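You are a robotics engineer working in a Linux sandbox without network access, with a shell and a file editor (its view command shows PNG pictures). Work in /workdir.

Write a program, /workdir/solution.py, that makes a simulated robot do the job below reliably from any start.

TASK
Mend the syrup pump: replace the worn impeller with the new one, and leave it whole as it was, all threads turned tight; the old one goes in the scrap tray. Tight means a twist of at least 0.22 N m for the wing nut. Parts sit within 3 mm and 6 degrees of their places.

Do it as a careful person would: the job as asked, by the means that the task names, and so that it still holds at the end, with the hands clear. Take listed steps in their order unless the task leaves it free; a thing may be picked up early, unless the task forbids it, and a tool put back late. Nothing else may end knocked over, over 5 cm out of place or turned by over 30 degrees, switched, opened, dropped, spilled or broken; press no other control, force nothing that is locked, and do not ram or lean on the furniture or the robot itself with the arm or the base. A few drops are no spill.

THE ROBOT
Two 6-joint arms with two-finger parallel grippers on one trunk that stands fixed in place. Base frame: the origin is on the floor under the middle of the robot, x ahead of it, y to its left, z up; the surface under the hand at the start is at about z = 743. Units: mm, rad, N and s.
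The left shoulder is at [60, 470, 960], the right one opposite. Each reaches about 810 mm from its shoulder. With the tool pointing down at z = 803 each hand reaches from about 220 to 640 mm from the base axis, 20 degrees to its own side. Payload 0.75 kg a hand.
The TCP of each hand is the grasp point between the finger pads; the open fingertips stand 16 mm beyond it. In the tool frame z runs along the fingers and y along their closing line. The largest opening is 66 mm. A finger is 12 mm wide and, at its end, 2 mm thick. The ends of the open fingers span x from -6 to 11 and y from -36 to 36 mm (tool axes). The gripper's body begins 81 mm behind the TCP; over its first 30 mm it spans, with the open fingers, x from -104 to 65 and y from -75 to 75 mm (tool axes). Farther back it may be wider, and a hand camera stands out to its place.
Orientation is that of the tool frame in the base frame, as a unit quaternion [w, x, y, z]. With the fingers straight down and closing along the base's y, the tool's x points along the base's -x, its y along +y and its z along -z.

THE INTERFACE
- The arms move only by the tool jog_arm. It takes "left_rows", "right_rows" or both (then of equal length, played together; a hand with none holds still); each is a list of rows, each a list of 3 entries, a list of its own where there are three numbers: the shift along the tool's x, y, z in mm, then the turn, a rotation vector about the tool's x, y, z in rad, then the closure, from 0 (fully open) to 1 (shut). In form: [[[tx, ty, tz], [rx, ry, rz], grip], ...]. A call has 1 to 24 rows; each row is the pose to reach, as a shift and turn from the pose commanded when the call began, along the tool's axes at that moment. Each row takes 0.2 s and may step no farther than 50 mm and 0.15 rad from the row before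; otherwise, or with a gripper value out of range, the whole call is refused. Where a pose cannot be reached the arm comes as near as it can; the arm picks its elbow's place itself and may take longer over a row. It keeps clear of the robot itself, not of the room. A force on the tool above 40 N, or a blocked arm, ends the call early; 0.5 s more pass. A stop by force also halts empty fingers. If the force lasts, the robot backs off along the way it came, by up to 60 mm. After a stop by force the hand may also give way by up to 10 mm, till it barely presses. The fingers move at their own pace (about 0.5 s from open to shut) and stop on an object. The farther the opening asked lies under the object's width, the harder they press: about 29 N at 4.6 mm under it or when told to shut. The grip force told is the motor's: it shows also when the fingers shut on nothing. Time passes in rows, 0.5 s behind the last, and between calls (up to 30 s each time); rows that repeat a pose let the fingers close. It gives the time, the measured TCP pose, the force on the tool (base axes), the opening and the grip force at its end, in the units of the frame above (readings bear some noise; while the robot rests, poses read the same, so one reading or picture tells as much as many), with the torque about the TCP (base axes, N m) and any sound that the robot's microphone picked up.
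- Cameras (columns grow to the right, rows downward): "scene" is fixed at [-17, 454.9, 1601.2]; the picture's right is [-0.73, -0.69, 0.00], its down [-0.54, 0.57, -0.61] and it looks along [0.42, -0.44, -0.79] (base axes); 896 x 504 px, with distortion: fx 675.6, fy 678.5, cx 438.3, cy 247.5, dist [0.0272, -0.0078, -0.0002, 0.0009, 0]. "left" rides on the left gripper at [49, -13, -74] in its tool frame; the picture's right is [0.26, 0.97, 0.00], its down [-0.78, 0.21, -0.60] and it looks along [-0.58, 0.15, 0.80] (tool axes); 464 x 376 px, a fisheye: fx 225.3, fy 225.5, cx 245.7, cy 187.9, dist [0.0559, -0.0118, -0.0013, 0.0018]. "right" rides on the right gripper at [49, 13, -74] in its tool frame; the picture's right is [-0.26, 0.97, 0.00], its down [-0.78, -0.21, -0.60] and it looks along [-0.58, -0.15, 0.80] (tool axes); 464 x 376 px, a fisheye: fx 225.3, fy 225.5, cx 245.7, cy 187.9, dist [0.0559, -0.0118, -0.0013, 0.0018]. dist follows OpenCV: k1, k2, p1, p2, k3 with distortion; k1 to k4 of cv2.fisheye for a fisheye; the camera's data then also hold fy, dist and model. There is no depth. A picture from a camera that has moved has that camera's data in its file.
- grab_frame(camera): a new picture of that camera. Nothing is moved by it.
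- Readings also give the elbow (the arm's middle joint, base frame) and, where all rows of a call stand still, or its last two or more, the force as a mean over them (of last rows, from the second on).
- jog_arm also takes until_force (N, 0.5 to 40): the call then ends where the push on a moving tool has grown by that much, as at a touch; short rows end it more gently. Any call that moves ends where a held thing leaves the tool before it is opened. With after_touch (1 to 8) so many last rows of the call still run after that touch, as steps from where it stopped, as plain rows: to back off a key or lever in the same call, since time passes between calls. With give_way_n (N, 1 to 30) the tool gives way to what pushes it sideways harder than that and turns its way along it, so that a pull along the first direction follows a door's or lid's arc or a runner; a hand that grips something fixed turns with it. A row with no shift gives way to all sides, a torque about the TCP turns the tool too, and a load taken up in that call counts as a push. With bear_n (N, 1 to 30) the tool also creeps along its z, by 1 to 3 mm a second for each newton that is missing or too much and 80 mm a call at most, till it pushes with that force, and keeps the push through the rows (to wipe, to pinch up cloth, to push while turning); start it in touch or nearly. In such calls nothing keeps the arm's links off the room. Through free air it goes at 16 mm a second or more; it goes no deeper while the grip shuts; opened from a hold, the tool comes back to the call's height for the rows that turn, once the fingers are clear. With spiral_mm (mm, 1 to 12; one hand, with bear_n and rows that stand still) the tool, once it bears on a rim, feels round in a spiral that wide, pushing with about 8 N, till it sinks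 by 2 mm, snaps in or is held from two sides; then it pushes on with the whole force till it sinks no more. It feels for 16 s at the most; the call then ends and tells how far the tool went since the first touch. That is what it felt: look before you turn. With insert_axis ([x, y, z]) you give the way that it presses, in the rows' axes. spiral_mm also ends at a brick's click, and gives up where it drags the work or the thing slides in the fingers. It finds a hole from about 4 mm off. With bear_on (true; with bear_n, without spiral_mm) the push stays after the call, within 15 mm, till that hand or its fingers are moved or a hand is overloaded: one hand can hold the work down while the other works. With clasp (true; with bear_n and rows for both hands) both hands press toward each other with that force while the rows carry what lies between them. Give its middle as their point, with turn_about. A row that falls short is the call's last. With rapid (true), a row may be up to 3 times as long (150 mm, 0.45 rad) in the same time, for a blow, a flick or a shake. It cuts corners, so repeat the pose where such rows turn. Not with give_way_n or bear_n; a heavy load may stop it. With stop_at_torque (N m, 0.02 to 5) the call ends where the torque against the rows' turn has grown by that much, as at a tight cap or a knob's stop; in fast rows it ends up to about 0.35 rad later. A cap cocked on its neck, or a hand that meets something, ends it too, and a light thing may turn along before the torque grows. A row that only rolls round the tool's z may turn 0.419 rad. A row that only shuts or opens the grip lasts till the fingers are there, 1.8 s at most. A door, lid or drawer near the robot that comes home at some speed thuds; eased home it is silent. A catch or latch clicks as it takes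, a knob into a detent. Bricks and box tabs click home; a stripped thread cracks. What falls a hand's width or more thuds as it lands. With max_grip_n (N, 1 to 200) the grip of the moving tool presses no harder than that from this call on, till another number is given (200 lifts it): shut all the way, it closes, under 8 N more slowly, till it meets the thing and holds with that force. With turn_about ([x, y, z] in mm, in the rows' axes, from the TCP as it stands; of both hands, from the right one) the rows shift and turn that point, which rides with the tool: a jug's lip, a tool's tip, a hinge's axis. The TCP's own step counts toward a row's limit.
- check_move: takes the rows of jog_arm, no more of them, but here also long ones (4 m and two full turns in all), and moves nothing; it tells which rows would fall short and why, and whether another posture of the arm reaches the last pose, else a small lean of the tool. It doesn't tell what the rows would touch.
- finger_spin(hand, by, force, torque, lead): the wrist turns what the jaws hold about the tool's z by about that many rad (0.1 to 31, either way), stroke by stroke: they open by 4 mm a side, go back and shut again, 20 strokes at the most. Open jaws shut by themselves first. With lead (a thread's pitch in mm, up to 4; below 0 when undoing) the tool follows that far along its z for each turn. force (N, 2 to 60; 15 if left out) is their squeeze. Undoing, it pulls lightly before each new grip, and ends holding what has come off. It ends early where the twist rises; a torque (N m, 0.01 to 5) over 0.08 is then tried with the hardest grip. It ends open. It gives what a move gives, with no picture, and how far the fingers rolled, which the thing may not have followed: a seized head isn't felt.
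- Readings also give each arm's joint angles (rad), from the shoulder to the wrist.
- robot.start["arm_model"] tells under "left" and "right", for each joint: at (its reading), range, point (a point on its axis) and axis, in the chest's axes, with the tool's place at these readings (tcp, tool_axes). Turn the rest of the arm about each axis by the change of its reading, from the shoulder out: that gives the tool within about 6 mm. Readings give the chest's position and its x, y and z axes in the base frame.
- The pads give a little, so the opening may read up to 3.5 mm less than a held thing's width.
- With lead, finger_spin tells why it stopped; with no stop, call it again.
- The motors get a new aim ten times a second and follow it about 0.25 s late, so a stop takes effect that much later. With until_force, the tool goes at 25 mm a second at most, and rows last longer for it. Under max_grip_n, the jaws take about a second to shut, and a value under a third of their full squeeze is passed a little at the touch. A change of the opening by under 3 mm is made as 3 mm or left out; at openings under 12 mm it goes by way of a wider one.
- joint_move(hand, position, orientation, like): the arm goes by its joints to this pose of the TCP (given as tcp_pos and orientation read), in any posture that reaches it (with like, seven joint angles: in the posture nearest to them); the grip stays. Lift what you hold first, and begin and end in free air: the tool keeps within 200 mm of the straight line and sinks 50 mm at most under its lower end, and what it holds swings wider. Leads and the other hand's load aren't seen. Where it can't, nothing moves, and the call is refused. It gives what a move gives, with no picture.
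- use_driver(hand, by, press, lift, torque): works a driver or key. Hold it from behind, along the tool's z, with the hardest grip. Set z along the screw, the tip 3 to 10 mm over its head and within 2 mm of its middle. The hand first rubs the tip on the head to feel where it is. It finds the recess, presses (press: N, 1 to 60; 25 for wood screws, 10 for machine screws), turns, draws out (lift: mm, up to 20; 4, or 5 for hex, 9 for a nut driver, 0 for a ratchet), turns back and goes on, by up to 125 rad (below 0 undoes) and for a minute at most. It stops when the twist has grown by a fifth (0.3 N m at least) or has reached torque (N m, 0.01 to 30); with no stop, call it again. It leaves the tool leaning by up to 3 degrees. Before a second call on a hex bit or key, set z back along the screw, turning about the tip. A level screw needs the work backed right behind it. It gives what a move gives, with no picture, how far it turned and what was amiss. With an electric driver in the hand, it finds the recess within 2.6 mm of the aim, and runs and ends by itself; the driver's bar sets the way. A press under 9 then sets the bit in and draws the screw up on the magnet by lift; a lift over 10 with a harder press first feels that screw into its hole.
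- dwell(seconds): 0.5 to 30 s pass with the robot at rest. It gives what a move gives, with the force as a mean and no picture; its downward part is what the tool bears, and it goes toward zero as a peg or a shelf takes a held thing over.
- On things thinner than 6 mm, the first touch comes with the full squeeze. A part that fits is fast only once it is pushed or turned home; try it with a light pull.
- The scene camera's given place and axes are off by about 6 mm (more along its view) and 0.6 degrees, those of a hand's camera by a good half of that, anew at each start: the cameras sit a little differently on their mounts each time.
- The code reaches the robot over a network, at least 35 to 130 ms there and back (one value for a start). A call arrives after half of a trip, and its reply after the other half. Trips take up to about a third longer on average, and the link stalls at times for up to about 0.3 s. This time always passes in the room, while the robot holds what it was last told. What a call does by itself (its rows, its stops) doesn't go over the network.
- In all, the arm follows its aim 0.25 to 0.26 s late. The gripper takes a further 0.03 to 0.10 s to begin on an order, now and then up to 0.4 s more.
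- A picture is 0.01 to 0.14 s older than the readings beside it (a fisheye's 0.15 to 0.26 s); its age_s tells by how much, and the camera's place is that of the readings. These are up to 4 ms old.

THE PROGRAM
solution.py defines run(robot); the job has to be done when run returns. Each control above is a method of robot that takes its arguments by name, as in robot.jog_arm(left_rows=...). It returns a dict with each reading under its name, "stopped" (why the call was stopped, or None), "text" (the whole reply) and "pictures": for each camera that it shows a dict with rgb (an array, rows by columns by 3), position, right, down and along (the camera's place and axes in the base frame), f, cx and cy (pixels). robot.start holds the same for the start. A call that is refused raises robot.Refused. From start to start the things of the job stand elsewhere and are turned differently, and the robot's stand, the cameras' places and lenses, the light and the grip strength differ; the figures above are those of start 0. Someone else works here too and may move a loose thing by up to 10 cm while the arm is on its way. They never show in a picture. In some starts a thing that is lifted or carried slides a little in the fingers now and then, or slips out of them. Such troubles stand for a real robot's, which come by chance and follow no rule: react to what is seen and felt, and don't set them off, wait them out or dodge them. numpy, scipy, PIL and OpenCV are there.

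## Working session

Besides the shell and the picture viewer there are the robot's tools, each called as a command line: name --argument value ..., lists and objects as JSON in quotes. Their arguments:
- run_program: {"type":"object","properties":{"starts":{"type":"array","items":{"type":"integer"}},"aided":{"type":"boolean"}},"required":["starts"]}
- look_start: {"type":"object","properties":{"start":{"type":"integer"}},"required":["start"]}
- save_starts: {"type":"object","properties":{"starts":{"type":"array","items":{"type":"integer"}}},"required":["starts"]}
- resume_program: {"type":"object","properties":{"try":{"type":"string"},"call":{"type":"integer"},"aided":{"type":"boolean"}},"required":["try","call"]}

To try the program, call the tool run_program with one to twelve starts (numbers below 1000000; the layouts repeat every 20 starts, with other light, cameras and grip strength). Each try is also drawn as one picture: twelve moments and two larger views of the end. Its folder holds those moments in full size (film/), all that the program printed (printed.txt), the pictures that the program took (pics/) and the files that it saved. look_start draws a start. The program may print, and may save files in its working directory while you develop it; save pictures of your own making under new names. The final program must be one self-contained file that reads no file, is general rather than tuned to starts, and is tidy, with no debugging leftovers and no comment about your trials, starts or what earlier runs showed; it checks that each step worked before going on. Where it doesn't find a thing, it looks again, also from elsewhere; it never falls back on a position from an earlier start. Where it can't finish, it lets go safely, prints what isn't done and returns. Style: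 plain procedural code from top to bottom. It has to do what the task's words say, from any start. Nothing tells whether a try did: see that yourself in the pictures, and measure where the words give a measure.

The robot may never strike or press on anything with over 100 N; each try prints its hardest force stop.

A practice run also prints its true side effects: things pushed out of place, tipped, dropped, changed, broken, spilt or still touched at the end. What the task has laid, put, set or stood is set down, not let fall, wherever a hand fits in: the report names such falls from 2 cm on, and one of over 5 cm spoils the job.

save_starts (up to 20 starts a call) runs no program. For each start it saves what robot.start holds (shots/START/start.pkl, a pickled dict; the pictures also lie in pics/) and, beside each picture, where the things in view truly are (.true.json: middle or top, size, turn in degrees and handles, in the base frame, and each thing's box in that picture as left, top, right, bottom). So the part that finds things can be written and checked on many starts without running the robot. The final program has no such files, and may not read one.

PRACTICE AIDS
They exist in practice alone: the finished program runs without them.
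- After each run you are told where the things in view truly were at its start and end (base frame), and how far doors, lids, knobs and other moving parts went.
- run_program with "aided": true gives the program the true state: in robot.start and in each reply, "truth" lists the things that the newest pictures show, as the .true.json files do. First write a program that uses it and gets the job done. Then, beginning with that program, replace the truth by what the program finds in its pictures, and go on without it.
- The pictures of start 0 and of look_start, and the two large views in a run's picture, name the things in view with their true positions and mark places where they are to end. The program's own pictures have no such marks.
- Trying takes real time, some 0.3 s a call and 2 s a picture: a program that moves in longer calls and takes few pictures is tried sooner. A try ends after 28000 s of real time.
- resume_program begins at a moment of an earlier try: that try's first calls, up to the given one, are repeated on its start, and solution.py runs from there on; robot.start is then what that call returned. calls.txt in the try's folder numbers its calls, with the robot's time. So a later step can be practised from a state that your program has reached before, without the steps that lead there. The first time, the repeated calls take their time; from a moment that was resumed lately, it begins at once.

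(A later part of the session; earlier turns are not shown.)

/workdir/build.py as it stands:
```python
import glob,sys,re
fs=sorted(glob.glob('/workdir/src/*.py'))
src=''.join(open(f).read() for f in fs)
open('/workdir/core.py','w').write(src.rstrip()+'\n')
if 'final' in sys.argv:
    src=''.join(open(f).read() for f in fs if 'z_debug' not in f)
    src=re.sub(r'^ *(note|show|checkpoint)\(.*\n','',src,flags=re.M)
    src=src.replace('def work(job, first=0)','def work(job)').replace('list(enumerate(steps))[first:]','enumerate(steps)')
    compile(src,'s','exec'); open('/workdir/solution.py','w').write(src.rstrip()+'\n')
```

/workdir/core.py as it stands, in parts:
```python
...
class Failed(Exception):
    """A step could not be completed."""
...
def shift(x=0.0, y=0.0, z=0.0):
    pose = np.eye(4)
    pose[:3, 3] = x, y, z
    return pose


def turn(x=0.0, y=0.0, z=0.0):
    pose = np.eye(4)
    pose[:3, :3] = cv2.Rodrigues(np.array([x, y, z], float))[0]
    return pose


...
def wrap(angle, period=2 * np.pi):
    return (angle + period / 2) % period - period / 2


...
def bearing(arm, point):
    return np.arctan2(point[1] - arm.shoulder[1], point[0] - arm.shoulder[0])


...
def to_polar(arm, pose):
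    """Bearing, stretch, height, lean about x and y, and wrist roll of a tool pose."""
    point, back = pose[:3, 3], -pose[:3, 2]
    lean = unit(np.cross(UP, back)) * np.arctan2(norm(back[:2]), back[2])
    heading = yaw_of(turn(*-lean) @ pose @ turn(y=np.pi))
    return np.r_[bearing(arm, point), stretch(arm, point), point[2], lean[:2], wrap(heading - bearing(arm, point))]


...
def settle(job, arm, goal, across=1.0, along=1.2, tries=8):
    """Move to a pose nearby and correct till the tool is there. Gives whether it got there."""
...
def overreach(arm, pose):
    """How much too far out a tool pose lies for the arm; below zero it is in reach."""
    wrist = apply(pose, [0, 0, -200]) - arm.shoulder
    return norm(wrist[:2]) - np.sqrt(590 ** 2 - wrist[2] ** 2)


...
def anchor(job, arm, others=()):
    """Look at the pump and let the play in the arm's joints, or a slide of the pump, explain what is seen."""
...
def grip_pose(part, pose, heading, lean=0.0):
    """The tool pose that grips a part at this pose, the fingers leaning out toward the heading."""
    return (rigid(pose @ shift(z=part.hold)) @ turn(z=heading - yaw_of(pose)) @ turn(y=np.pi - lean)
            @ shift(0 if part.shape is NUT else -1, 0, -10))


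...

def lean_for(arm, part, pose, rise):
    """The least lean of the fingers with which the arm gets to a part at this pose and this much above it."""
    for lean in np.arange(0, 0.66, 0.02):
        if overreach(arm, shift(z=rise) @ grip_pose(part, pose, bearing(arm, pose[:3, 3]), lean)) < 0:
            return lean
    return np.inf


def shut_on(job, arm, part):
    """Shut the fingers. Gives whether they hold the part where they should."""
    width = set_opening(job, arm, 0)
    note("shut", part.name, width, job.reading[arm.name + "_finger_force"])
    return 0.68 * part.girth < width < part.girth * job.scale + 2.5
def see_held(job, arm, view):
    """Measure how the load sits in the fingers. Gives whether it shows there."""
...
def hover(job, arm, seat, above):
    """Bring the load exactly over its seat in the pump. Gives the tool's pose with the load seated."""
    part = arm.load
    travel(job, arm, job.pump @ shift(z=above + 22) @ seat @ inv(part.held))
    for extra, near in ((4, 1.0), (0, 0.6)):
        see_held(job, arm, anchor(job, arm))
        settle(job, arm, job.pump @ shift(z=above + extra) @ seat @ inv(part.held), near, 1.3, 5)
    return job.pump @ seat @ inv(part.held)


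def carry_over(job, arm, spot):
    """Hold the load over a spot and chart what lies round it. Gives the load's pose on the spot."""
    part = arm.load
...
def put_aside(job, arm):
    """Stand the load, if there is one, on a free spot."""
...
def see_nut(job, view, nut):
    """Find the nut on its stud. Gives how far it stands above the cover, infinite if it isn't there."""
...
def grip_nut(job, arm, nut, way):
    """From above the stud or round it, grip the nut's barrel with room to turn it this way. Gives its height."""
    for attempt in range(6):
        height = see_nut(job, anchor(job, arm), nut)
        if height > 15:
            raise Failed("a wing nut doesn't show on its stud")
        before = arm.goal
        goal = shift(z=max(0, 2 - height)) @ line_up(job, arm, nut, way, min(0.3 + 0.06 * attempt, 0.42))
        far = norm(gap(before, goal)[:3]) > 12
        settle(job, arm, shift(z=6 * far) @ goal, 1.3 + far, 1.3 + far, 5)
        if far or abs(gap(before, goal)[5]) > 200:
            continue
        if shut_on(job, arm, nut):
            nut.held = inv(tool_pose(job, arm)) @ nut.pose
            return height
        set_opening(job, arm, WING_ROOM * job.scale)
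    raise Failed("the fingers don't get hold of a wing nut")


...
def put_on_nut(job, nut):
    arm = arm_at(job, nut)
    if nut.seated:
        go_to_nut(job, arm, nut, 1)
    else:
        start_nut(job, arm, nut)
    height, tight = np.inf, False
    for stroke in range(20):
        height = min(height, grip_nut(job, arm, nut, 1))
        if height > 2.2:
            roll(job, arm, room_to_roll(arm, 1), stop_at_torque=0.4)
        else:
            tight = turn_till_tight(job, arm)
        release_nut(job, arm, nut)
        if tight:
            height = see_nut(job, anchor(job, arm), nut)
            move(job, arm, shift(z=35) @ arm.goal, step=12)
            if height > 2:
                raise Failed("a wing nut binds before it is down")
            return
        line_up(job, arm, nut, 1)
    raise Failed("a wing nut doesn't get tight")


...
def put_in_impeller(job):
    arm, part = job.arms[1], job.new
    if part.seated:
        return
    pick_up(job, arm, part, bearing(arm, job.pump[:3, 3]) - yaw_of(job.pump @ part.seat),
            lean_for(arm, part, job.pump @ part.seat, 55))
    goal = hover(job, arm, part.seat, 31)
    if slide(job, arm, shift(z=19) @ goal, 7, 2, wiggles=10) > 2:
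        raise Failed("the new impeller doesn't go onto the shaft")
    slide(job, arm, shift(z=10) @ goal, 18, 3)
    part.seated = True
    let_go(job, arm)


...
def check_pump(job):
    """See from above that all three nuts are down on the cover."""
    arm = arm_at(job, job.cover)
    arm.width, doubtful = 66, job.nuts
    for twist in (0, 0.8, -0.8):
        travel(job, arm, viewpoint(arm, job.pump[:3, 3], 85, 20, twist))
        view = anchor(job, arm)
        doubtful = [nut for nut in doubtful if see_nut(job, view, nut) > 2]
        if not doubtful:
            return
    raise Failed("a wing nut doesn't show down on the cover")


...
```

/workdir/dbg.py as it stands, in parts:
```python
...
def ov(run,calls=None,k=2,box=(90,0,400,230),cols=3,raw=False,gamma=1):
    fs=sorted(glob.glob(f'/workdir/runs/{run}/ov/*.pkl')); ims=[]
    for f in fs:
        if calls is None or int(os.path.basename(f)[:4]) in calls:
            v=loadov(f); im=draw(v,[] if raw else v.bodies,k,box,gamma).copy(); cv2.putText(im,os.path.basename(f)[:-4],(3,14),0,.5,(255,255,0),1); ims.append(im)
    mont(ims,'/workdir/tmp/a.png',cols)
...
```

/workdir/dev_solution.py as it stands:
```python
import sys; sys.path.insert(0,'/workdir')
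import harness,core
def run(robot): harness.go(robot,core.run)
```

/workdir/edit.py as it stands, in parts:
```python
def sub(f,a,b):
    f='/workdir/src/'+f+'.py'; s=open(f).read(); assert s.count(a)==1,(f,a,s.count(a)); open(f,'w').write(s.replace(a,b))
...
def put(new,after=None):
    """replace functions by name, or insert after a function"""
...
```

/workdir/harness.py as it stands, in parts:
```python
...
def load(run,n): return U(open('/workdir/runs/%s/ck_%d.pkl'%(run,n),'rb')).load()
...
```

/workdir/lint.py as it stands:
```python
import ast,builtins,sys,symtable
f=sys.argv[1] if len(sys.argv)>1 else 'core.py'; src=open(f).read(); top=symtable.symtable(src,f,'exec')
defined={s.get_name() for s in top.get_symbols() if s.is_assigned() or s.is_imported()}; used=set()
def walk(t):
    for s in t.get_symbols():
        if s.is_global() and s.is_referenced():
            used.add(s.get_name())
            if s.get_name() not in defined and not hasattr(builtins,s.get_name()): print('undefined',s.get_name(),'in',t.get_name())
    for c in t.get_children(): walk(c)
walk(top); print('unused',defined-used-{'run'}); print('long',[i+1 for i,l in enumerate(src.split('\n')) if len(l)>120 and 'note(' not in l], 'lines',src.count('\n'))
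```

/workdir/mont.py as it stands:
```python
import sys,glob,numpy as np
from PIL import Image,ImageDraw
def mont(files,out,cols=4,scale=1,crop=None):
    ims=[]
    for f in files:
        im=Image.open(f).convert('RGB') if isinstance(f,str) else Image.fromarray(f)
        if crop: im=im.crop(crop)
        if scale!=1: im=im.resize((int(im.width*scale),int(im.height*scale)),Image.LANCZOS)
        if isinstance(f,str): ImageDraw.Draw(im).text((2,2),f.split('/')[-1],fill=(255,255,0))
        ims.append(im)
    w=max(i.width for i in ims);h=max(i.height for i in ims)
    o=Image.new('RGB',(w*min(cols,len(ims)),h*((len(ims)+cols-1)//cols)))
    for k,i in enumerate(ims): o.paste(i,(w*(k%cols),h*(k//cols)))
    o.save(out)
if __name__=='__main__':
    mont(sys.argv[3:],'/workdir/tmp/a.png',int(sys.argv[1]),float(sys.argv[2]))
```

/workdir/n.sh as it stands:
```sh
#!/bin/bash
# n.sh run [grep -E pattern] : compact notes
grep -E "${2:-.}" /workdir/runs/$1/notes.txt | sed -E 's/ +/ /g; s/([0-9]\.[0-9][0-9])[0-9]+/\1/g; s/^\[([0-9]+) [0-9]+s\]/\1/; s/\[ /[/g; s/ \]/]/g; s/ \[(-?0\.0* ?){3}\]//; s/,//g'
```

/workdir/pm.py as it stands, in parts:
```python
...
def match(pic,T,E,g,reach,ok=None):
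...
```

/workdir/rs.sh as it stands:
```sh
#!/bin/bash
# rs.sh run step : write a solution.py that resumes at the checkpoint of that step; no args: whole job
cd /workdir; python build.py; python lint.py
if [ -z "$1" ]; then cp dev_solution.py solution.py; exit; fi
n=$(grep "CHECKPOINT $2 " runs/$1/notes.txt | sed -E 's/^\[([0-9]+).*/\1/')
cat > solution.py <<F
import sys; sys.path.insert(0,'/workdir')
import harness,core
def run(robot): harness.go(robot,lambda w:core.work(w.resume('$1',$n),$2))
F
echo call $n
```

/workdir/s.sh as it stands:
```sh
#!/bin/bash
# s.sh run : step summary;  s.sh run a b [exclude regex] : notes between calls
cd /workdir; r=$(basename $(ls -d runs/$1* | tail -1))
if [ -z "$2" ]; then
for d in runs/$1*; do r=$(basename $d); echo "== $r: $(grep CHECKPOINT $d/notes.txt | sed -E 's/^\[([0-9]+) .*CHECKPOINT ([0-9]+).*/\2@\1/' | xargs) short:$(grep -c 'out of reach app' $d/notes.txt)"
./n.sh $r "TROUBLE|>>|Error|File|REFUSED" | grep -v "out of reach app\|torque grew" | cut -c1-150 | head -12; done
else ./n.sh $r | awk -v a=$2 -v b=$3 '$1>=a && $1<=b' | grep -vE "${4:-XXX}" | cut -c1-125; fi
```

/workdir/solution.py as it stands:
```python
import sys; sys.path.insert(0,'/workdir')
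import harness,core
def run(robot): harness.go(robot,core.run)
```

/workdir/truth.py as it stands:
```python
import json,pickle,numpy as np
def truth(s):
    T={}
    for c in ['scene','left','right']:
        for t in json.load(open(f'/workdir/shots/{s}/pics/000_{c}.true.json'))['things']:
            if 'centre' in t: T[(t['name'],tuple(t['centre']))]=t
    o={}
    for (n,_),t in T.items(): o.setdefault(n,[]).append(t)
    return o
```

```bash
cd /workdir && ./s.sh 029_start33 416 453 | cut -c1-330; cat dbg.py
```

```text
416 in tray 0.56
416 see worn impeller 0.78 0.78 [-1.32 -0.69 -0.31 0.00 0.01 0.00]
416 CHECKPOINT 10 put the new impeller on the shaft
420 see new impeller 0.82 0.82 [0.66 3.53 4.31 0.02 -0.01 0.00]
421 settle 1 [-0. -1.2 -1.1 0.1 -0.1 -0.8]
422 see new impeller 0.80 0.80 [-0.62 -0.54 -0.85 -0.00 -0.00 -0.00]
423 settle 1 [-0.4 -0.3 -0.3 -1.1 0.9 0.2]
424 shut new impeller 19.00 33.00
426 >> jog_arm {'right hand out of reach approached as far as the arm can': 'row 20 (row 20: joint 6 at its end (1 is at the 
426 TROUBLE put_in_impeller the right arm fell short
429 >> jog_arm {'right hand out of reach approached as far as the arm can': 'row 2 (row 2: joint 6 at its end (1 is at the sh
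429 TROUBLE put_in_impeller the right arm fell short
432 >> jog_arm {'right hand out of reach approached as far as the arm can': 'row 2 (row 2: joint 6 at its end (1 is at the sh
432 TROUBLE put_in_impeller the right arm fell short
435 >> jog_arm {'right hand out of reach approached as far as the arm can': 'row 2 (row 2: joint 6 at its end (1 is at the sh
435 TROUBLE put_in_impeller the right arm fell short
438 >> jog_arm {'right hand out of reach approached as far as the arm can': 'row 2 (row 2: joint 6 at its end (1 is at the sh
438 TROUBLE put_in_impeller the right arm fell short
440 CHECKPOINT 99 end
443 held 0.72 [0.25 -0.65 0.13 -0.00 -0.00 0.00]
443 aside [321. -798. 744.02] 30.41
445 settle 1 [0.6 -0.8 0.4 -0.4 -0.5 1.3]
446 slide 0.00 0 [-0.2 0.6 23.] [-0.6 -1.2 3.5]
447 slide 0.20 0 [-0.4 0.6 20.4] [-0.5 0.1 3.3]
448 slide 0.40 0 [-0.1 0.2 19.5] [-2.3 1.6 8.3]
449 slide 1.70 1 [-0. -0.2 19.1] [-1.3 -1.9 15.0]
import os; os.environ['OMP_NUM_THREADS']='1'; os.environ['OPENBLAS_NUM_THREADS']='1'
import pickle,time,glob,sys
from core import *
from mont import mont
from truth import truth
np.set_printoptions(precision=2,suppress=True,linewidth=200)
def draw(view,bodies,k=3,box=None,gamma=1,others=()):
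    im=cv2.resize((255*(view.rgb/255)**gamma).astype(np.uint8),None,fx=k,fy=k,interpolation=cv2.INTER_CUBIC)
    for i,(shape,pose) in enumerate(bodies):
        e=outline(view,shape,pose,[b for j,b in enumerate(bodies) if j!=i]+list(others))
        if not len(e): continue
        uv=project(view,apply(inv(view.camera)@pose,e[:,:3])); n,q,ok=nearest_edges(view,e,pose,2)
        for u,o,qq in zip(uv,ok,q): cv2.circle(im,tuple((((u+.5)*k-.5)*16).astype(int)),14,(0,255,0) if o and norm(u-qq)<.7 else (255,0,0),-1,cv2.LINE_AA,4)
    if box is not None:
        box=[max(0,int(b)) for b in box]; im=im[box[1]*k:box[3]*k,box[0]*k:box[2]*k]
    return im
def world(st):
    t=truth(st); s=(t['syrup pump'][0]['size'][0]+t['syrup pump'][0]['size'][1])/(160+227); c=np.mean([n['centre'] for n in t['wing nut']],0)
    return shift(c[0],c[1],t['syrup pump'][0]['foot_top_z'][0]+104*s)@turn(z=np.radians(t['syrup pump'][0]['yaw']+90)),s
import core
def loadov(f):
    d=pickle.load(open(f,'rb')); C=d['camera']; L=d['lens']
    v=make_view(dict(rgb=cv2.imdecode(d['png'],1),position=C[:3,3],right=C[:3,0],down=C[:3,1],along=C[:3,2],model='fisheye' if d['fisheye'] else 'radial',dist=L[3::-1] if d['fisheye'] else [L[2],L[1],0,0,L[0]],f=d['focal'][0],fy=d['focal'][1],cx=d['centre'][0],cy=d['centre'][1]),d['cast'])
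    v.blockers=[(getattr(core,n),p) for n,p in d['blockers']]; v.bodies=[(getattr(core,n),p) for n,p in d['bodies']]; v.names=[n for n,p in d['bodies']]
    for k in ('tool','width','read','joints','truth'): setattr(v,k,d.get(k))
    return v
def ov(run,calls=None,k=2,box=(90,0,400,230),cols=3,raw=False,gamma=1):
    fs=sorted(glob.glob(f'/workdir/runs/{run}/ov/*.pkl')); ims=[]
    for f in fs:
        if calls is None or int(os.path.basename(f)[:4]) in calls:
            v=loadov(f); im=draw(v,[] if raw else v.bodies,k,box,gamma).copy(); cv2.putText(im,os.path.basename(f)[:-4],(3,14),0,.5,(255,255,0),1); ims.append(im)
    mont(ims,'/workdir/tmp/a.png',cols)
def rectify(v,pose,xr,yr,k=12,gamma=.7,gs=5):
    X,Y=np.meshgrid(np.arange(xr[0],xr[1],1/k),np.arange(yr[1],yr[0],-1/k)); P=np.stack([X,Y,0*X],-1)
    im=(255*(cv2.remap(v.rgb,project(v,apply(inv(v.camera)@pose,P)).astype(np.float32),None,cv2.INTER_CUBIC).clip(0,255)/255)**gamma).astype(np.uint8)
    for x in range(int(np.ceil(xr[0]/gs))*gs,int(xr[1])+1,gs):
        for y in range(int(np.ceil(yr[0]/gs))*gs,int(yr[1])+1,gs): cv2.circle(im,(int((x-xr[0])*k),int((yr[1]-y)*k)),2 if x and y else 3,(0,255,255) if x and y else (255,0,255),-1)
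    return im
def at(run,c,i=0): return loadov(sorted(glob.glob('/workdir/runs/%s/ov/%04d*'%(run,c)))[i])
```

```bash
cd /workdir && grep -a ">>" runs/029_start20/notes.txt | sed -n 1,3p | cut -c1-700; grep -a ">>" runs/029_start33/notes.txt | sed -n 1,2p | cut -c1-500; cat t8.py; python - <<'E'
import pickle,numpy as np
np.set_printoptions(precision=3,suppress=True,linewidth=200)
for run,a,b in (('029_start20',416,437),('029_start33',420,430)):
    L=pickle.load(open(f'runs/{run}/log.pkl','rb'))
    for k in range(a,b):
        r=L[k][2]
        if 'right_tcp_pos' in r: print(k,r['right_tcp_pos'],r['right_joint angles'],r['right_elbow'])
E
```

```text
[457 716s]   >> jog_arm {'stopped': 'stopped in row 7 (right hand): the force on the tool passed its limit at 40 N (the readings are from after the stop); the commanded pose is now the measured one', 'stopped in row 7 (right hand)': 'the force on the tool passed its limit at 40 N (the readings are from after the stop); the commanded pose is now the measured one'}
[464 728s]   >> jog_arm {'right hand out of reach, approached as far as the arm can': "row 8 (row 8: the arm would meet the robot's body; short by 40.0 mm and 0.0 rad)"}
[465 729s]   >> jog_arm {'right hand out of reach, approached as far as the arm can': "row 1 (row 1: the arm would meet the robot's body; short by 4.0 mm and 0.017 rad)"}
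[426 689s]   >> jog_arm {'right hand out of reach, approached as far as the arm can': 'row 20 (row 20: joint 6 at its end (1 is at the shoulder); short by 15.0 mm and 0.035 rad)'}
[429 693s]   >> jog_arm {'right hand out of reach, approached as far as the arm can': 'row 2 (row 2: joint 6 at its end (1 is at the shoulder); short by 20.0 mm and 0.035 rad)'}
from dbg import *
import harness
def data(run,name,ck):
    L=pickle.load(open(f'runs/{run}/log.pkl','rb'))
    job=harness.load(*ck); arm=job.arms[name=='right']; n0=ck[1]
    aim=arm.aim; D=[]
    for i,(n,k,r) in enumerate(L[1:],n0+1):
        if name+'_rows' not in k: continue
        job.reading=r; row=k[name+'_rows'][-1]; aim=aim@to_pose(np.r_[row[0],row[1]])
        if r['stopped']: aim=read_pose(job,arm); continue
        q=read_joints(job,arm); b=turn(z=-bearing(arm,aim[:3,3]))[:3,:3]
        D.append(np.r_[i,q,1000*(joints_for(arm,aim)-q),b@r[name+'_ft_force'],b@r[name+'_ft_torque']])
    return np.array(D)
def pr(D,a,b):
    for d in D[(D[:,0]>=a)&(D[:,0]<=b)]: print(int(d[0]),(1000*d[1:7]).round().astype(int),d[7:13].round().astype(int),d[13:16].round().astype(int),d[16:].round(2))
if __name__=='__main__':
    D=data('020_start2','right',('019_start2',45))
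    pr(D,284,293); pr(D,325,335); pr(D,355,366); pr(D,419,429)
    E=D[(D[:,0]>=450)&(D[:,0]<675)]; E=E[abs(E[:,2]-np.median(E[:,2]))<.03]
    A=np.c_[E[:,7:13],np.ones(len(E))]; c=np.linalg.lstsq(A,E[:,13:],rcond=None)[0]; print(c.T.round(3),(A@c-E[:,13:]).std(0),E[:,13:].std(0),E[:,7:13].std(0),E[0,1:7])
    for s in range(20):
        p=world(s)[0][:2,3]; t=np.array(truth(s)['scrap tray'][0]['centre'][:2]); print(s,*[int(norm(x-[60,y])) for x in (p,t) for y in (-470,470)],end=' | ')
416 [402.7, -369.4, 801.7] [0.255, 0.258, 0.0, 2.229, 0.12, 0.457, -0.445] [189.9, -435.9, 1235.0]
417 [398.3, -371.7, 826.1] [0.25, 0.183, 0.0, 2.22, 0.113, 0.555, -0.442] [170.0, -441.9, 1244.1]
418 [343.3, 40.9, 926.4] [1.126, 0.853, 0.0, 0.682, -0.18, 1.515, 1.061] [174.0, -231.1, 1111.9]
419 [346.1, 45.2, 914.3] [1.126, 0.892, 0.0, 0.653, -0.183, 1.51, 1.063] [176.9, -225.2, 1102.1]
421 [348.3, 71.9, 902.0] [1.129, 1.07, 0.0, 0.346, -0.145, 1.599, 1.016] [185.0, -206.1, 1052.0]
422 [347.1, 69.8, 891.5] [1.126, 1.065, 0.0, 0.389, -0.136, 1.578, 1.009] [185.1, -207.0, 1053.1]
423 [347.3, 70.3, 917.4] [1.126, 1.065, 0.0, 0.305, -0.134, 1.639, 1.007] [184.8, -207.0, 1054.1]
424 [346.9, 68.3, 897.1] [1.126, 1.049, 0.0, 0.401, -0.138, 1.581, 1.005] [184.9, -208.0, 1057.8]
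425 [346.6, 70.0, 894.1] [1.129, 1.08, 0.0, 0.351, -0.141, 1.604, 1.007] [185.1, -205.0, 1049.1]
427 [346.7, 70.0, 893.6] [1.127, 1.087, 0.0, 0.337, -0.138, 1.611, 1.007] [185.9, -205.0, 1047.1]
428 [347.8, 71.0, 893.8] [1.124, 1.131, 0.0, 0.25, -0.131, 1.655, 1.004] [188.1, -202.1, 1034.1]
429 [347.8, 71.0, 893.8] [1.124, 1.129, 0.0, 0.251, -0.131, 1.655, 1.004] [188.1, -202.1, 1034.1]
430 [347.8, 71.0, 893.8] [1.124, 1.129, 0.0, 0.251, -0.131, 1.655, 1.004] [188.1, -202.1, 1034.1]
431 [347.8, 70.9, 893.7] [1.124, 1.122, 0.0, 0.267, -0.131, 1.646, 1.005] [187.9, -203.1, 1037.1]
432 [347.8, 70.9, 893.7] [1.124, 1.119, 0.0, 0.274, -0.131, 1.642, 1.005] [188.0, -203.0, 1037.9]
433 [346.5, 69.0, 893.4] [1.124, 1.054, 0.0, 0.405, -0.129, 1.574, 1.019] [185.1, -208.0, 1056.9]
434 [341.4, 67.9, 892.2] [1.131, 1.023, 0.0, 0.468, -0.129, 1.548, 1.023] [182.1, -210.0, 1065.0]
435 [339.2, 66.4, 891.8] [1.133, 0.972, 0.0, 0.571, -0.126, 1.484, 1.031] [179.0, -215.1, 1080.0]
436 [338.7, 66.5, 891.7] [1.133, 0.972, 0.0, 0.571, -0.124, 1.485, 1.031] [179.0, -215.1, 1080.0]
421 [354.9, -641.6, 811.2] [-0.515, 0.246, 0.0, 2.176, -0.035, 0.654, 0.522] [173.9, -534.9, 1236.1]
423 [354.8, -643.2, 801.5] [-0.524, 0.274, 0.0, 2.18, -0.024, 0.621, 0.513] [179.9, -539.0, 1232.9]
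424 [354.5, -643.4, 801.3] [-0.524, 0.274, 0.0, 2.18, -0.024, 0.621, 0.513] [179.9, -539.0, 1232.9]
425 [352.8, -643.0, 826.4] [-0.525, 0.206, 0.0, 2.166, -0.023, 0.712, 0.508] [163.0, -530.0, 1240.9]
426 [295.1, -234.5, 941.2] [0.81, -0.047, 0.0, 2.035, -0.044, 1.087, 3.051] [90.9, -436.9, 1262.1]
427 [295.0, -234.4, 941.2] [0.81, -0.047, 0.0, 2.035, -0.044, 1.087, 3.053] [90.9, -436.9, 1262.1]
428 [294.0, -234.9, 945.9] [0.812, -0.059, 0.0, 2.035, -0.044, 1.094, 3.053] [88.8, -439.9, 1262.9]
429 [293.1, -234.0, 945.8] [0.815, -0.059, 0.0, 2.035, -0.044, 1.094, 3.056] [88.0, -440.0, 1263.1]
```

```bash
cd /workdir && python -c "
import dbg; dbg.ov('029_start20',[412,420,426,461],2,(60,0,420,260),2)"
```

```text
(no output)
```

View /workdir/tmp/a.png

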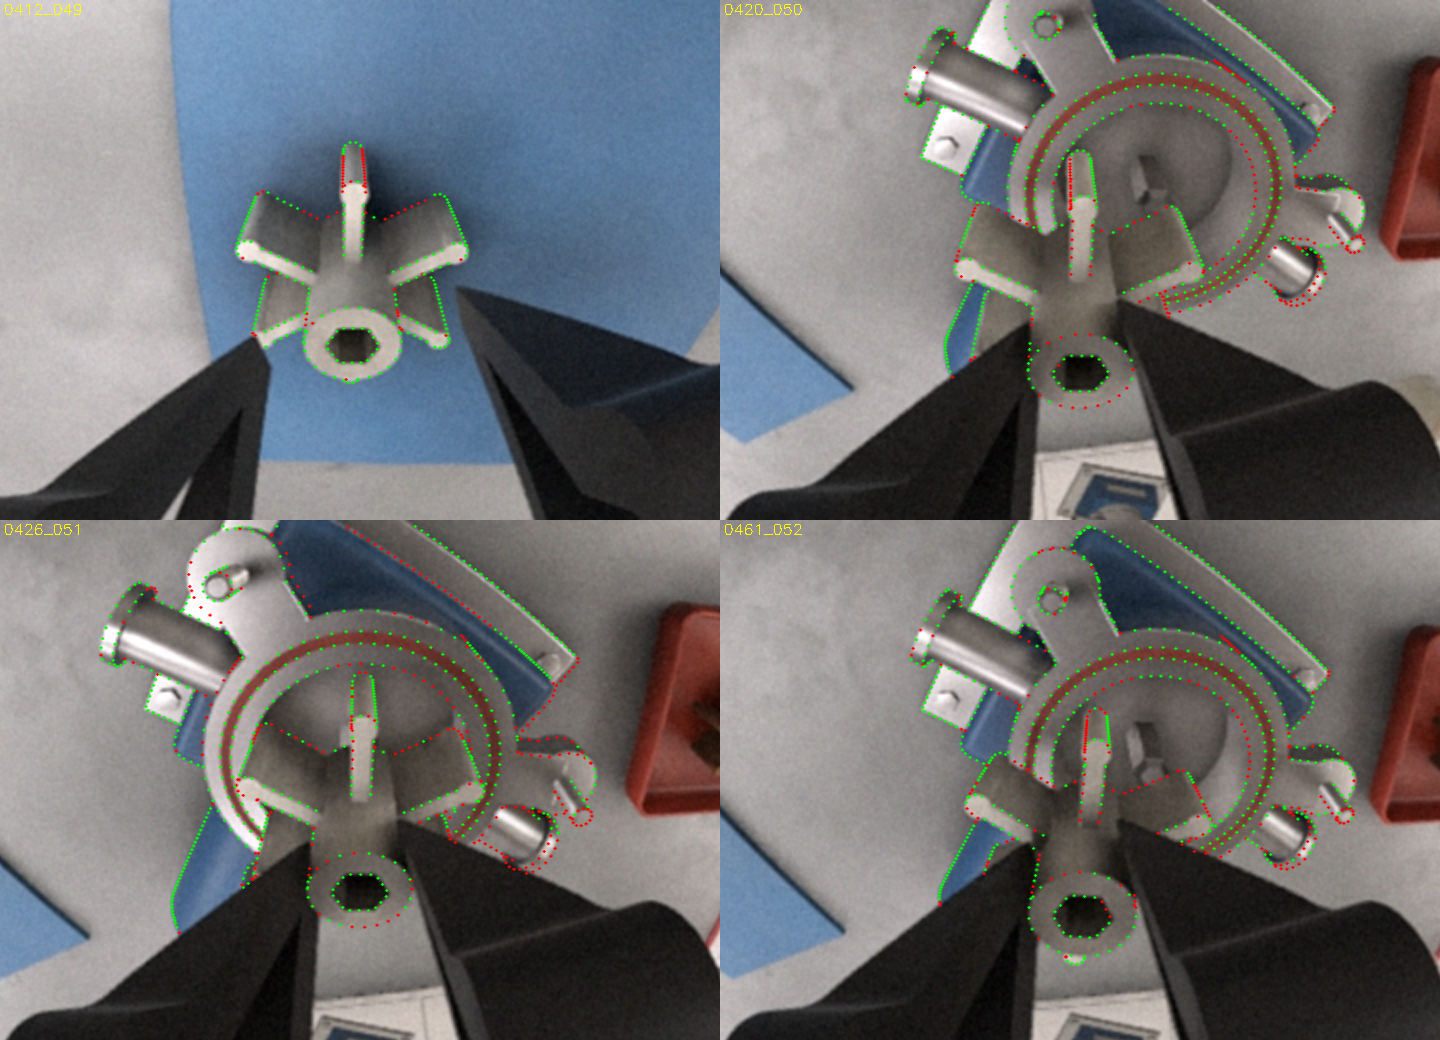

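```bash
cd /workdir && ./s.sh 029_start24 345 419 | cut -c1-160; cat q.py | head -30; python q.py 029
```

```text
345 anchor 0.73 [1. 1. 1. 2. -2. -2.]
345 seat worn impeller 0.59 [-0.06 -0.00 0.02 0.00 -0. -0.52]
345 CHECKPOINT 8 bring the worn impeller within reach of the tray
350 tray 65.31 [458.34 286.78]
350 tray 65.31 [458.34 286.78]
350 leans [np.float64(0.2) inf]
350 CHECKPOINT 9 put the worn impeller in the scrap tray
354 tray 65.31 [458.23 286.16]
354 tray 65.31 [458.23 286.16]
354 leans [np.float64(0.2) inf]
356 anchor 0.72 [-1. 0. 1. 5. 1. -4.]
358 settle 2 [-0.4 -0.4 -0.9 0.7 0.7 -0.7]
359 anchor 0.69 [0. 0. 2. 4. -1. -4.]
360 settle 1 [0.4 0.7 -1.1 1.2 0.3 0.6]
361 shut worn impeller 19.20 33.10
362 slide 0.00 0 [-0.3 -0.3 -28.1] [-9.4 20.4 -12.4]
363 slide 0.40 0 [-0.2 -0.1 -28.1] [8.0 -14.5 0.0]
364 slide 3.00 0 [-0.2 -0.1 -28.2] [8.4 -17.3 -1.5]
365 slide 5.50 0 [-0.2 -0.1 -28.2] [7.2 -15.5 -6.0]
366 slide 8.00 0 [-0.3 -0.2 -28.2] [3.1 -5.2 -8.1]
367 slide 10.50 0 [-0.4 -0.2 -28.2] [4.9 -12.3 -9.9]
368 slide 13.10 0 [-0.3 -0.2 -28.3] [5.5 -11.9 -10.1]
369 slide 15.60 0 [-0.1 -0.6 -28.4] [12.4 -26.3 -6.6]
370 slide 18.20 0 [0. -0.6 -28.4] [4.4 -11.1 -11.5]
371 slide 20.00 1 [0. -1.2 -26.9] [-6.6 13.4 -14.1]
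372 slide 20.00 1 [0.3 -1.4 -23.9] [5.0 -11.2 -7.0]
373 >> jog_arm {'stopped': 'stopped in row 8 (left hand): the force on the tool passed its limit at 40 N (the readings are fr
373 TROUBLE scrap_worn_impeller stopped in row 8 (left hand): the force on the tool passed its limit at 40 N (the readings ar
380 tray 63.51 [457.18 284.43]
380 tray 63.51 [457.18 284.43]
380 leans [np.float64(0.2) inf]
382 anchor 0.72 [-1. 0. 1. 5. 0. -5.]
383 settle 1 [0.9 0.2 -0.4 -0.5 -0.1 1.2]
384 anchor 0.64 [-0. 0. 2. 5. -0. -6.]
389 settle 5 [0.2 -2.5 3.8 -1.7 -0.7 -0.8]
390 shut worn impeller 19.40 32.70
391 slide 0.00 0 [0. 0. -31.] [0.2 -2.1 0.6]
392 slide 2.50 0 [-0.2 -0. -30.7] [9.4 -22.1 -3.3]
393 slide 4.80 0 [0.1 -0.3 -28.1] [-6.0 11.1 -1.9]
394 slide 5.50 0 [0.1 -0.4 -24.5] [-7.8 14.9 -4.0]
395 slide 5.40 0 [-0.2 -0.3 -17.] [3.8 -8.7 -3.7]
396 slide 2.70 0 [-0.3 0.2 -14.5] [-4.6 8.1 -1.5]
397 slide 3.40 0 [-0.5 0.2 -13.] [-6.0 10.4 -6.4]
398 slide 4.90 0 [1.7 -1.2 -0.4] [-8.5 16.0 -2.6]
399 slide 0.00 0 [0.8 3.4 6.2] [-0.9 0.6 -1.9]
404 held 0.70 [1.09 -2.11 2.31 -0.01 -0.01 -0.18]
404 tray 65.90 [458.35 281.96]
406 settle 1 [-0.5 2.4 -1.2 -0.2 0.5 -0.1]
407 slide 0.00 0 [-0.4 -2.1 25.8] [1.9 -1.0 3.5]
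408 slide 1.00 0 [-2.5 -1.2 22.8] [0.6 -1.8 3.9]
409 slide 0.90 0 [-1.5 -0. 20.1] [1.3 -0.3 3.8]
410 slide 1.00 0 [0.1 -0. 19.] [0.1 -0.1 6.2]
411 slide 2.20 0 [0.3 0.1 19.] [-3.0 0.3 12.4]
412 slide 0.00 1 [0.7 -0.1 19.] [0.6 -0.6 6.6]
413 slide 2.00 1 [0.8 -0.2 19.] [-1.1 0.1 7.2]
414 slide 4.00 1 [0.8 -0.2 18.9] [-6.2 1.8 9.5]
419 in tray 0.84
419 see worn impeller 0.77 0.77 [-0.82 -0.32 -1.09 -0.00 -0.00 -0.00]
419 CHECKPOINT 10 put the new impeller on the shaft
"""q.py RUNPREFIX: quality digest"""
import re,sys,glob,numpy as np
for d in sorted(glob.glob('/workdir/runs/%s*'%sys.argv[1])):
    N=[(int(m[1]),m[2]) for l in open(d+'/notes.txt') if (m:=re.match(r'\[(\d+) \d+s\] (.*)',l))]
    f=lambda s:[float(x) for x in re.findall(r'-?\d+\.?\d*',s)]
    o=[]
    for k,g in [('sight',lambda v:v[0]),('anchor',lambda v:v[0]),('nut',lambda v:v[1]),('held',lambda v:v[0]),('see ',lambda v:max(v[:2])),('seat',lambda v:v[0])]:
        S=sorted((g(f(s)),n) for n,s in N if s.startswith(k))
        if S: o.append('%s %s~%.2f'%(k.strip(),' '.join('%.2f@%d'%x for x in S[:2]),S[len(S)//2][0]))
    print(d[14:],'; '.join(o))
    print('  seat z',[f(s)[3] for n,s in N if s.startswith('seat')],'tray',[f(s)[0] for n,s in N if s.startswith('in tray')],'true',[(n,np.round(f(s)[:3],1).tolist(),s[-5:].strip()[0]) for n,s in N if s.startswith('true')],'finds',[n for n,s in N if s.startswith('find')])
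    T=[(n,f(s)[1],next((f(t)[4] for m,t in N[i:] if t.startswith('nut')),None)) for i,(n,s) in enumerate(N) if s.startswith('slow') and f(s)[1]>=.45]
    H=[(n,np.round(f(s)[1:7],2).tolist()) for n,s in N if s.startswith('held') and (np.linalg.norm(f(s)[1:4])>3 or np.linalg.norm(f(s)[4:6])>.08)]
    print('  tight',T,'slid',H,'pump slid',[(n,f(s)[7:]) for n,s in N if s.startswith('anchor') and f(s)[0]>.42 and np.linalg.norm(f(s)[7:9])>1])
029_start20 sight 0.50@9 0.55@36~0.57; anchor 0.51@244 0.52@102~0.57; nut 0.58@149 0.59@69~0.63; held 0.10@491 0.11@475~0.56; see 0.76@412 0.81@410~0.81; seat 0.68@357~0.68
  seat z [-0.009] tray [0.88] true [] finds [57]
  tight [] slid [(461, [8.42, 2.52, 5.84, 0.05, -0.16, -0.05]), (469, [6.54, 1.49, 0.24, 0.08, -0.23, -0.13]), (475, [11.34, 1.94, 5.66, 0.09, -0.23, -0.27]), (480, [8.7, 3.54, 2.77, 0.08, -0.22, 0.0]), (486, [11.42, 2.43, 0.01, 0.08, -0.23, -0.29]), (491, [10.49, 2.17, 4.58, 0.08, -0.23, -0.24])] pump slid []
029_start24 sight 0.51@15 0.54@9~0.57; anchor 0.44@677 0.47@711~0.58; nut 0.51@833 0.54@179~0.64; held 0.47@746 0.49@646~0.59; see 0.54@519 0.55@631~0.64; seat 0.59@345 0.61@479~0.64
  seat z [0.024, 5.434, 0.619, -0.043] tray [0.843] true [(533, [-0.5, -0.1, 18.8], 'T'), (648, [1.5, 0.1, 15.0], 'T'), (748, [0.3, -0.1, 18.5], 'T')] finds [49]
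  tight [(621, 0.53, 0.498), (724, 0.6, 1.066), (827, 0.51, 0.185)] slid [(404, [1.1, -2.11, 2.31, -0.02, -0.02, -0.18]), (493, [-1.14, -0.5, -3.67, -0.01, 0.01, 0.08])] pump slid []
029_start27 sight 0.48@29 0.49@15~0.52; anchor 0.38@783 0.39@697~0.51; nut 0.43@845 0.50@177~0.60; held 0.34@387 0.40@629~0.55; see 0.49@508 0.51@600~0.62; seat 0.55@321 0.58@463~0.58
  seat z [0.008, 8.866, 0.919, 0.199] tray [0.835] true [(524, [-0.2, -0.2, 16.5], 'T'), (613, [0.9, 0.1, 16.3], 'T'), (637, [7.0, 0.1, 14.5], 'F'), (672, [-0.4, -0.3, 17.8], 'T'), (762, [-0.1, -0.1, 15.4], 'T')] finds [49]
  tight [(593, 0.46, -1.369), (737, 0.47, 0.339), (839, 0.47, 0.243)] slid [(629, [4.84, 0.71, 0.27, -0.0, 0.01, -0.25])] pump slid [(783, [-1.262, -2.22, 0.007])]
029_start33 sight 0.52@39 0.53@29~0.56; anchor 0.48@183 0.49@157~0.59; nut 0.55@135 0.56@193~0.62; held 0.54@204 0.62@273~0.66; see 0.79@395 0.79@416~0.79; seat 0.65@322~0.65
  seat z [-0.1] tray [0.566] true [] finds [49]
  tight [] slid [(309, [-0.6, -1.69, 1.13, -0.13, 0.04, 0.01])] pump slid []
029_start34 sight 0.52@9 0.54@19~0.58; anchor 0.47@629 0.47@692~0.58; nut 0.56@135 0.56@124~0.64; held 0.49@450 0.50@604~0.60; see 0.06@585 0.54@441~0.62; seat 0.56@295 0.59@398~0.61
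  seat z [0.002, 6.766, 0.643, -0.401] tray [0.861] true [(460, [2.1, 0.0, 18.4], 'F'), (496, [-0.6, 0.1, 19.2], 'T'), (612, [-0.0, -0.1, 16.5], 'T'), (730, [-1.4, 0.0, 18.5], 'T')] finds [49, 589]
  tight [(578, 0.49, 0.282), (703, 0.49, 0.839), (815, 0.48, 1.723)] slid [(245, [0.53, -0.42, -3.24, 0.01, 0.01, 0.09])] pump slid []
029_start38 sight 0.51@31 0.52@35~0.56; anchor 0.45@171 0.47@681~0.59; nut 0.43@719 0.52@495~0.65; held 0.48@645 0.52@546~0.59; see 0.51@440 0.54@538~0.56; seat 0.59@285 0.62@404~0.62
  seat z [-0.191, 11.59, 1.041, 0.206] tray [0.875] true [(461, [0.2, -0.0, 16.6], 'T'), (553, [-0.6, -0.2, 16.8], 'T'), (650, [0.2, -0.0, 16.0], 'T')] finds [49]
  tight [(532, 0.46, 0.236), (625, 0.47, 0.575), (713, 0.55, 1.383)] slid [(233, [2.74, 0.51, -1.61, 0.0, -0.0, -0.26]), (269, [0.08, 0.57, -4.31, -0.04, -0.01, -0.07]), (331, [-0.87, 0.37, 3.02, 0.01, 0.01, -0.01])] pump slid []
```

```bash
cd /workdir && python - <<'E'
import re,glob,numpy as np
for d in sorted(glob.glob('runs/02[5-79]*')):
    N=[(int(m[1]),m[2]) for l in open(d+'/notes.txt') if (m:=re.match(r'\[(\d+) \d+s\] (.*)',l))]
    f=lambda s:[float(x) for x in re.findall(r'-?\d+\.?\d*',s)]
    o=''
    for n,s in N:
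        if s.startswith('CHECKPOINT') and int(s.split()[1]) in (13,14,15,16): o+=' |'
        if s.startswith('nut') and o: o+=' %.1f'%f(s)[4]
    print(d[5:],o)
E
./s.sh 029_start34 725 822 "settle|slow|slide|shut" | cut -c1-150
```

```text
025_start26  | 5.2 4.5 4.2 3.1 2.6 1.4 0.7 | 5.8 4.2 4.5 2.2 3.1 1.3 -0.8 | 5.3 3.6 4.1 3.0 2.6 0.8 -1.2
026_start37  | 6.2 6.2 5.5 4.5 4.1 2.6 2.3 1.5 1.0 0.1 0.9 -0.5 | 5.7 5.2 4.0 3.5 2.4 2.3 1.3 0.9 0.1 -0.4 | 6.3 5.9 6.1 5.3 4.2 3.9 2.9 2.8 1.8 1.0 0.2 | 0.3 -0.0 1.0 0.2 0.3 0.6
027_start39  | 4.7 4.2 3.6 2.6 2.3 1.7 0.7 -0.6 | 5.5 3.5 5.0 2.4 3.4 0.8 1.3 1.0 | 6.0 5.1 4.4 3.1 3.5 2.0 1.5 0.1 | 0.5 1.1 1.4
027_start41  | 7.2 6.1 5.8 4.1 4.5 2.7 2.7 1.3 1.3 0.6 | 5.0 6.7 3.8 5.2 2.7 3.4 1.4 2.0 -0.2 -0.8 | 5.2 6.5 4.0 4.9 2.3 3.9 4.2 3.3 0.5 1.7 0.5 | 0.1 -0.3 0.5
029_start20 
029_start24  | 5.0 2.9 2.7 1.7 1.4 -0.1 0.1 0.5 | 5.3 4.7 3.5 2.9 2.4 1.9 0.8 1.1 | 3.7 4.1 3.1 3.1 1.6 1.4 -0.0 1.0 0.2 | 0.2 0.3 1.6
029_start27  | 6.1 2.7 4.2 0.8 3.0 -0.3 1.4 -1.4 | 5.3 5.4 4.1 3.9 3.4 2.7 1.4 0.8 0.3 | 5.5 4.8 3.7 2.7 2.5 1.2 1.0 -0.2 0.7 0.2 | 0.8 2.5 0.7 1.7
029_start33 
029_start34  | 5.2 3.8 4.1 2.6 2.6 1.0 1.5 -0.5 0.5 0.3 | 5.8 4.5 3.9 3.3 3.1 1.8 1.6 -0.2 1.6 0.8 | 6.1 5.1 4.3 3.2 3.0 1.9 1.1 0.2 1.0 1.7 | 0.7 1.8 1.2
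029_start38  | 5.4 4.9 3.8 3.6 2.7 2.3 1.5 0.9 1.0 0.2 | 5.1 6.8 4.2 5.5 2.8 3.4 1.5 2.4 0.3 0.6 | 5.4 7.1 5.4 5.1 4.4 3.5 2.7 2.5 1.3 1.4 | 0.2 0.4 1.8
725 anchor 0.56 [0. 0. -0. -1. 10. 20.]
725 held 0.59 [-0.17 0.05 0.28 0.00 -0.00 -0.00]
730 true [-1.38 0.02 18.49 -0.01 -0.00 0.] True
737 start [-0.56 0.33 4.20] [-8.9 -8.8 2.5] 0.06 12.90
747 anchor 0.56 [-1. 0. 2. 2. 5. 11.]
747 nut 0.98 0.66 [-0.00 0.12 6.13 -0.00 -0. 0.2]
755 anchor 0.58 [0. 0. -0. -1. 10. 19.]
755 nut 0.99 0.66 [-0.02 0.16 5.08 0.00 0. 2.55]
760 anchor 0.59 [-1. 1. 2. 3. 5. 11.]
760 nut 1.00 0.67 [-0.06 0.13 4.32 0. 0. -0.08]
766 anchor 0.57 [1. 0. -0. -0. 11. 20.]
766 nut 0.97 0.67 [0.16 -0.02 3.15 -0. -0. 2.57]
773 anchor 0.59 [-0. 0. 2. 3. 6. 12.]
773 nut 0.96 0.62 [-0.00 0.08 3.01 -0. 0. 0.20]
782 anchor 0.56 [0. -0. 1. -1. 9. 22.]
782 nut 1.00 0.66 [-0.06 -0.03 1.86 0. 0. 2.61]
795 anchor 0.60 [-1. 1. 2. 3. 6. 11.]
795 nut 0.98 0.62 [-0.17 0.11 1.11 0. -0.00 0.20]
805 anchor 0.56 [1. 0. 1. -0. 10. 26.]
805 nut 0.96 0.66 [0.00 -0.13 0.18 -0.00 0. 0.02]
807 anchor 0.63 [-1. 0. 1. 3. 6. 11.]
807 nut 0.99 0.70 [0.1 0.18 0.99 0. 0.00 0.04]
811 >> jog_arm {'stopped': 'stopped in row 12 (right hand): the torque grew by the amount asked; the commanded pose is now th
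818 anchor 0.60 [-1. -2. 1. 3. 10. 9.]
818 nut 1.00 0.66 [-0.10 0.07 1.72 -0. 0.00 -0.1]
819 CHECKPOINT 16 see that the pump is whole
821 anchor 0.57 [-1. -1. 0. 2. 5. 14.]
821 nut 0.99 0.61 [0.14 -0.07 0.66 -0. 0. 0.67]
821 nut 0.36 0.59 [0.02 -0.31 1.82 0. -0.00 1.76]
821 nut 1.00 0.65 [-0.23 0.14 1.20 -0. 0. 3.03]
821 CHECKPOINT 99 end
```

```bash
cd /workdir && cat edit.py && python - <<'E'
from edit import *
sub('h_job','''    goal = hover(job, arm, part.seat, 31)
''','''    twist = to_polar(arm, job.pump @ part.seat @ inv(part.held))[5]
    goal = hover(job, arm, part.seat @ turn(z=wrap(twist, part.period) - twist), 31)
''')
sub('f_work','''        see_held(job, arm, anchor(job, arm))
        settle(job, arm, job.pump @ shift(z=above + extra) @ seat @ inv(part.held), near, 1.3, 5)
''','''        see_held(job, arm, anchor(job, arm))
        goal = job.pump @ shift(z=above + extra) @ seat @ inv(part.held)
        if overreach(arm, goal) > 0:
            put_aside(job, arm)
            raise Failed("the %s has swung in the fingers" % part.name)
        settle(job, arm, goal, near, 1.3, 5)
''')
sub('g_nuts','if height > 2.2:','if height > 2.9:')
sub('g_nuts','''            height = see_nut(job, anchor(job, arm), nut)
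            move''','''            height = min(height, see_nut(job, anchor(job, arm), nut))
            move''')
sub('g_nuts','''            if height > 2:
''','''            if height > 2.5:
''')
sub('h_job','see_nut(job, view, nut) > 2]','see_nut(job, view, nut) > 2.5]')
E
./s.sh 026_start37 | cut -c1-200; grep -a "leans" runs/02[5-9]*/notes.txt | uniq -f2 | cut -c1-100
```

```text
def sub(f,a,b):
    f='/workdir/src/'+f+'.py'; s=open(f).read(); assert s.count(a)==1,(f,a,s.count(a)); open(f,'w').write(s.replace(a,b))
def cut(f,a,b,new):
    f='/workdir/src/'+f+'.py'; s=open(f).read(); i=s.index(a); j=s.index(b,i+1) if b else len(s); open(f,'w').write(s[:i]+new+s[j:])
def put(new,after=None):
    """replace functions by name, or insert after a function"""
    import re,glob
    for body in re.split(r'\n\n\n(?=def )',new.strip('\n')):
        name=re.match(r'def (\w+)',body)[1]; done=False
        for n,keep in ((name,False),(after,True)):
            for f in sorted(glob.glob('/workdir/src/*.py')):
                s=open(f).read(); m=n and not done and re.search(r'^def %s\(.*?\n\n\n'%n,s,re.S|re.M)
                if m: open(f,'w').write(s[:m.end() if keep else m.start()]+body+'\n\n\n'+s[m.end():]); done=True
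        assert done,name; after=name
def drop(*names):
    import re,glob
    for f in glob.glob('/workdir/src/*.py'):
        s=open(f).read()
        for n in names: s=re.sub(r'^def %s\(.*?\n\n\n'%n,'',s,1,re.S|re.M)
        open(f,'w').write(s)
== 026_start37: 0@0 1@19 2@40 3@57 4@153 5@244 6@319 7@356 8@359 9@363 10@403 11@456 12@481 13@511 14@636 15@751 16@851 17@868 99@871 short:0
446 >> jog_arm {'stopped': 'stopped in row 2 (right hand): the arm was blocked; the commanded pose is now the measured one' 'stopped in row 2 (right h
446 TROUBLE put_in_impeller stopped in row 2 (right hand): the arm was blocked; the commanded pose is now the measured one
runs/025_start26/notes.txt:[337 561s] leans [np.float64(0.6), inf]
runs/025_start26/notes.txt:[385 635s] leans [np.float64(0.0), inf]
runs/027_start41/notes.txt:[366 578s] leans [np.float64(0.56), np.float64(0.56)]
runs/027_start41/notes.txt:[445 694s] leans [np.float64(0.0), np.float64(0.56)]
runs/029_start20/notes.txt:[361 568s] leans [np.float64(0.0), inf]
runs/029_start24/notes.txt:[350 554s] leans [np.float64(0.2), inf]
runs/029_start27/notes.txt:[326 558s] leans [np.float64(0.48), inf]
runs/029_start27/notes.txt:[377 642s] leans [np.float64(0.0), inf]
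runs/029_start33/notes.txt:[328 540s] leans [inf, np.float64(0.44)]
runs/029_start33/notes.txt:[391 632s] leans [np.float64(0.34), np.float64(0.42)]
runs/029_start34/notes.txt:[301 497s] leans [np.float64(0.2), inf]
runs/029_start38/notes.txt:[290 485s] leans [np.float64(0.28), inf]
```

```bash
cd /workdir && python - <<'E'
from edit import *
put('''
def lean_for(arm, part, pose, rise):
    """The lean of the fingers with which the arm gets to a part at this pose and this much above it.

    A slight lean is better than a nearly straight elbow.
    """
    for lean in np.arange(0, 0.66, 0.02):
        grip = shift(z=rise) @ grip_pose(part, pose, bearing(arm, pose[:3, 3]), lean)
        if overreach(arm, grip) < min(70 * lean - 35, 0):
            return lean
    return np.inf
''')
sub('f_work','if overreach(arm, goal) > 0:','if overreach(arm, goal) > 3:')
E
./rs.sh
```

```text
unused {'VANE'}
long [] lines 1581
```

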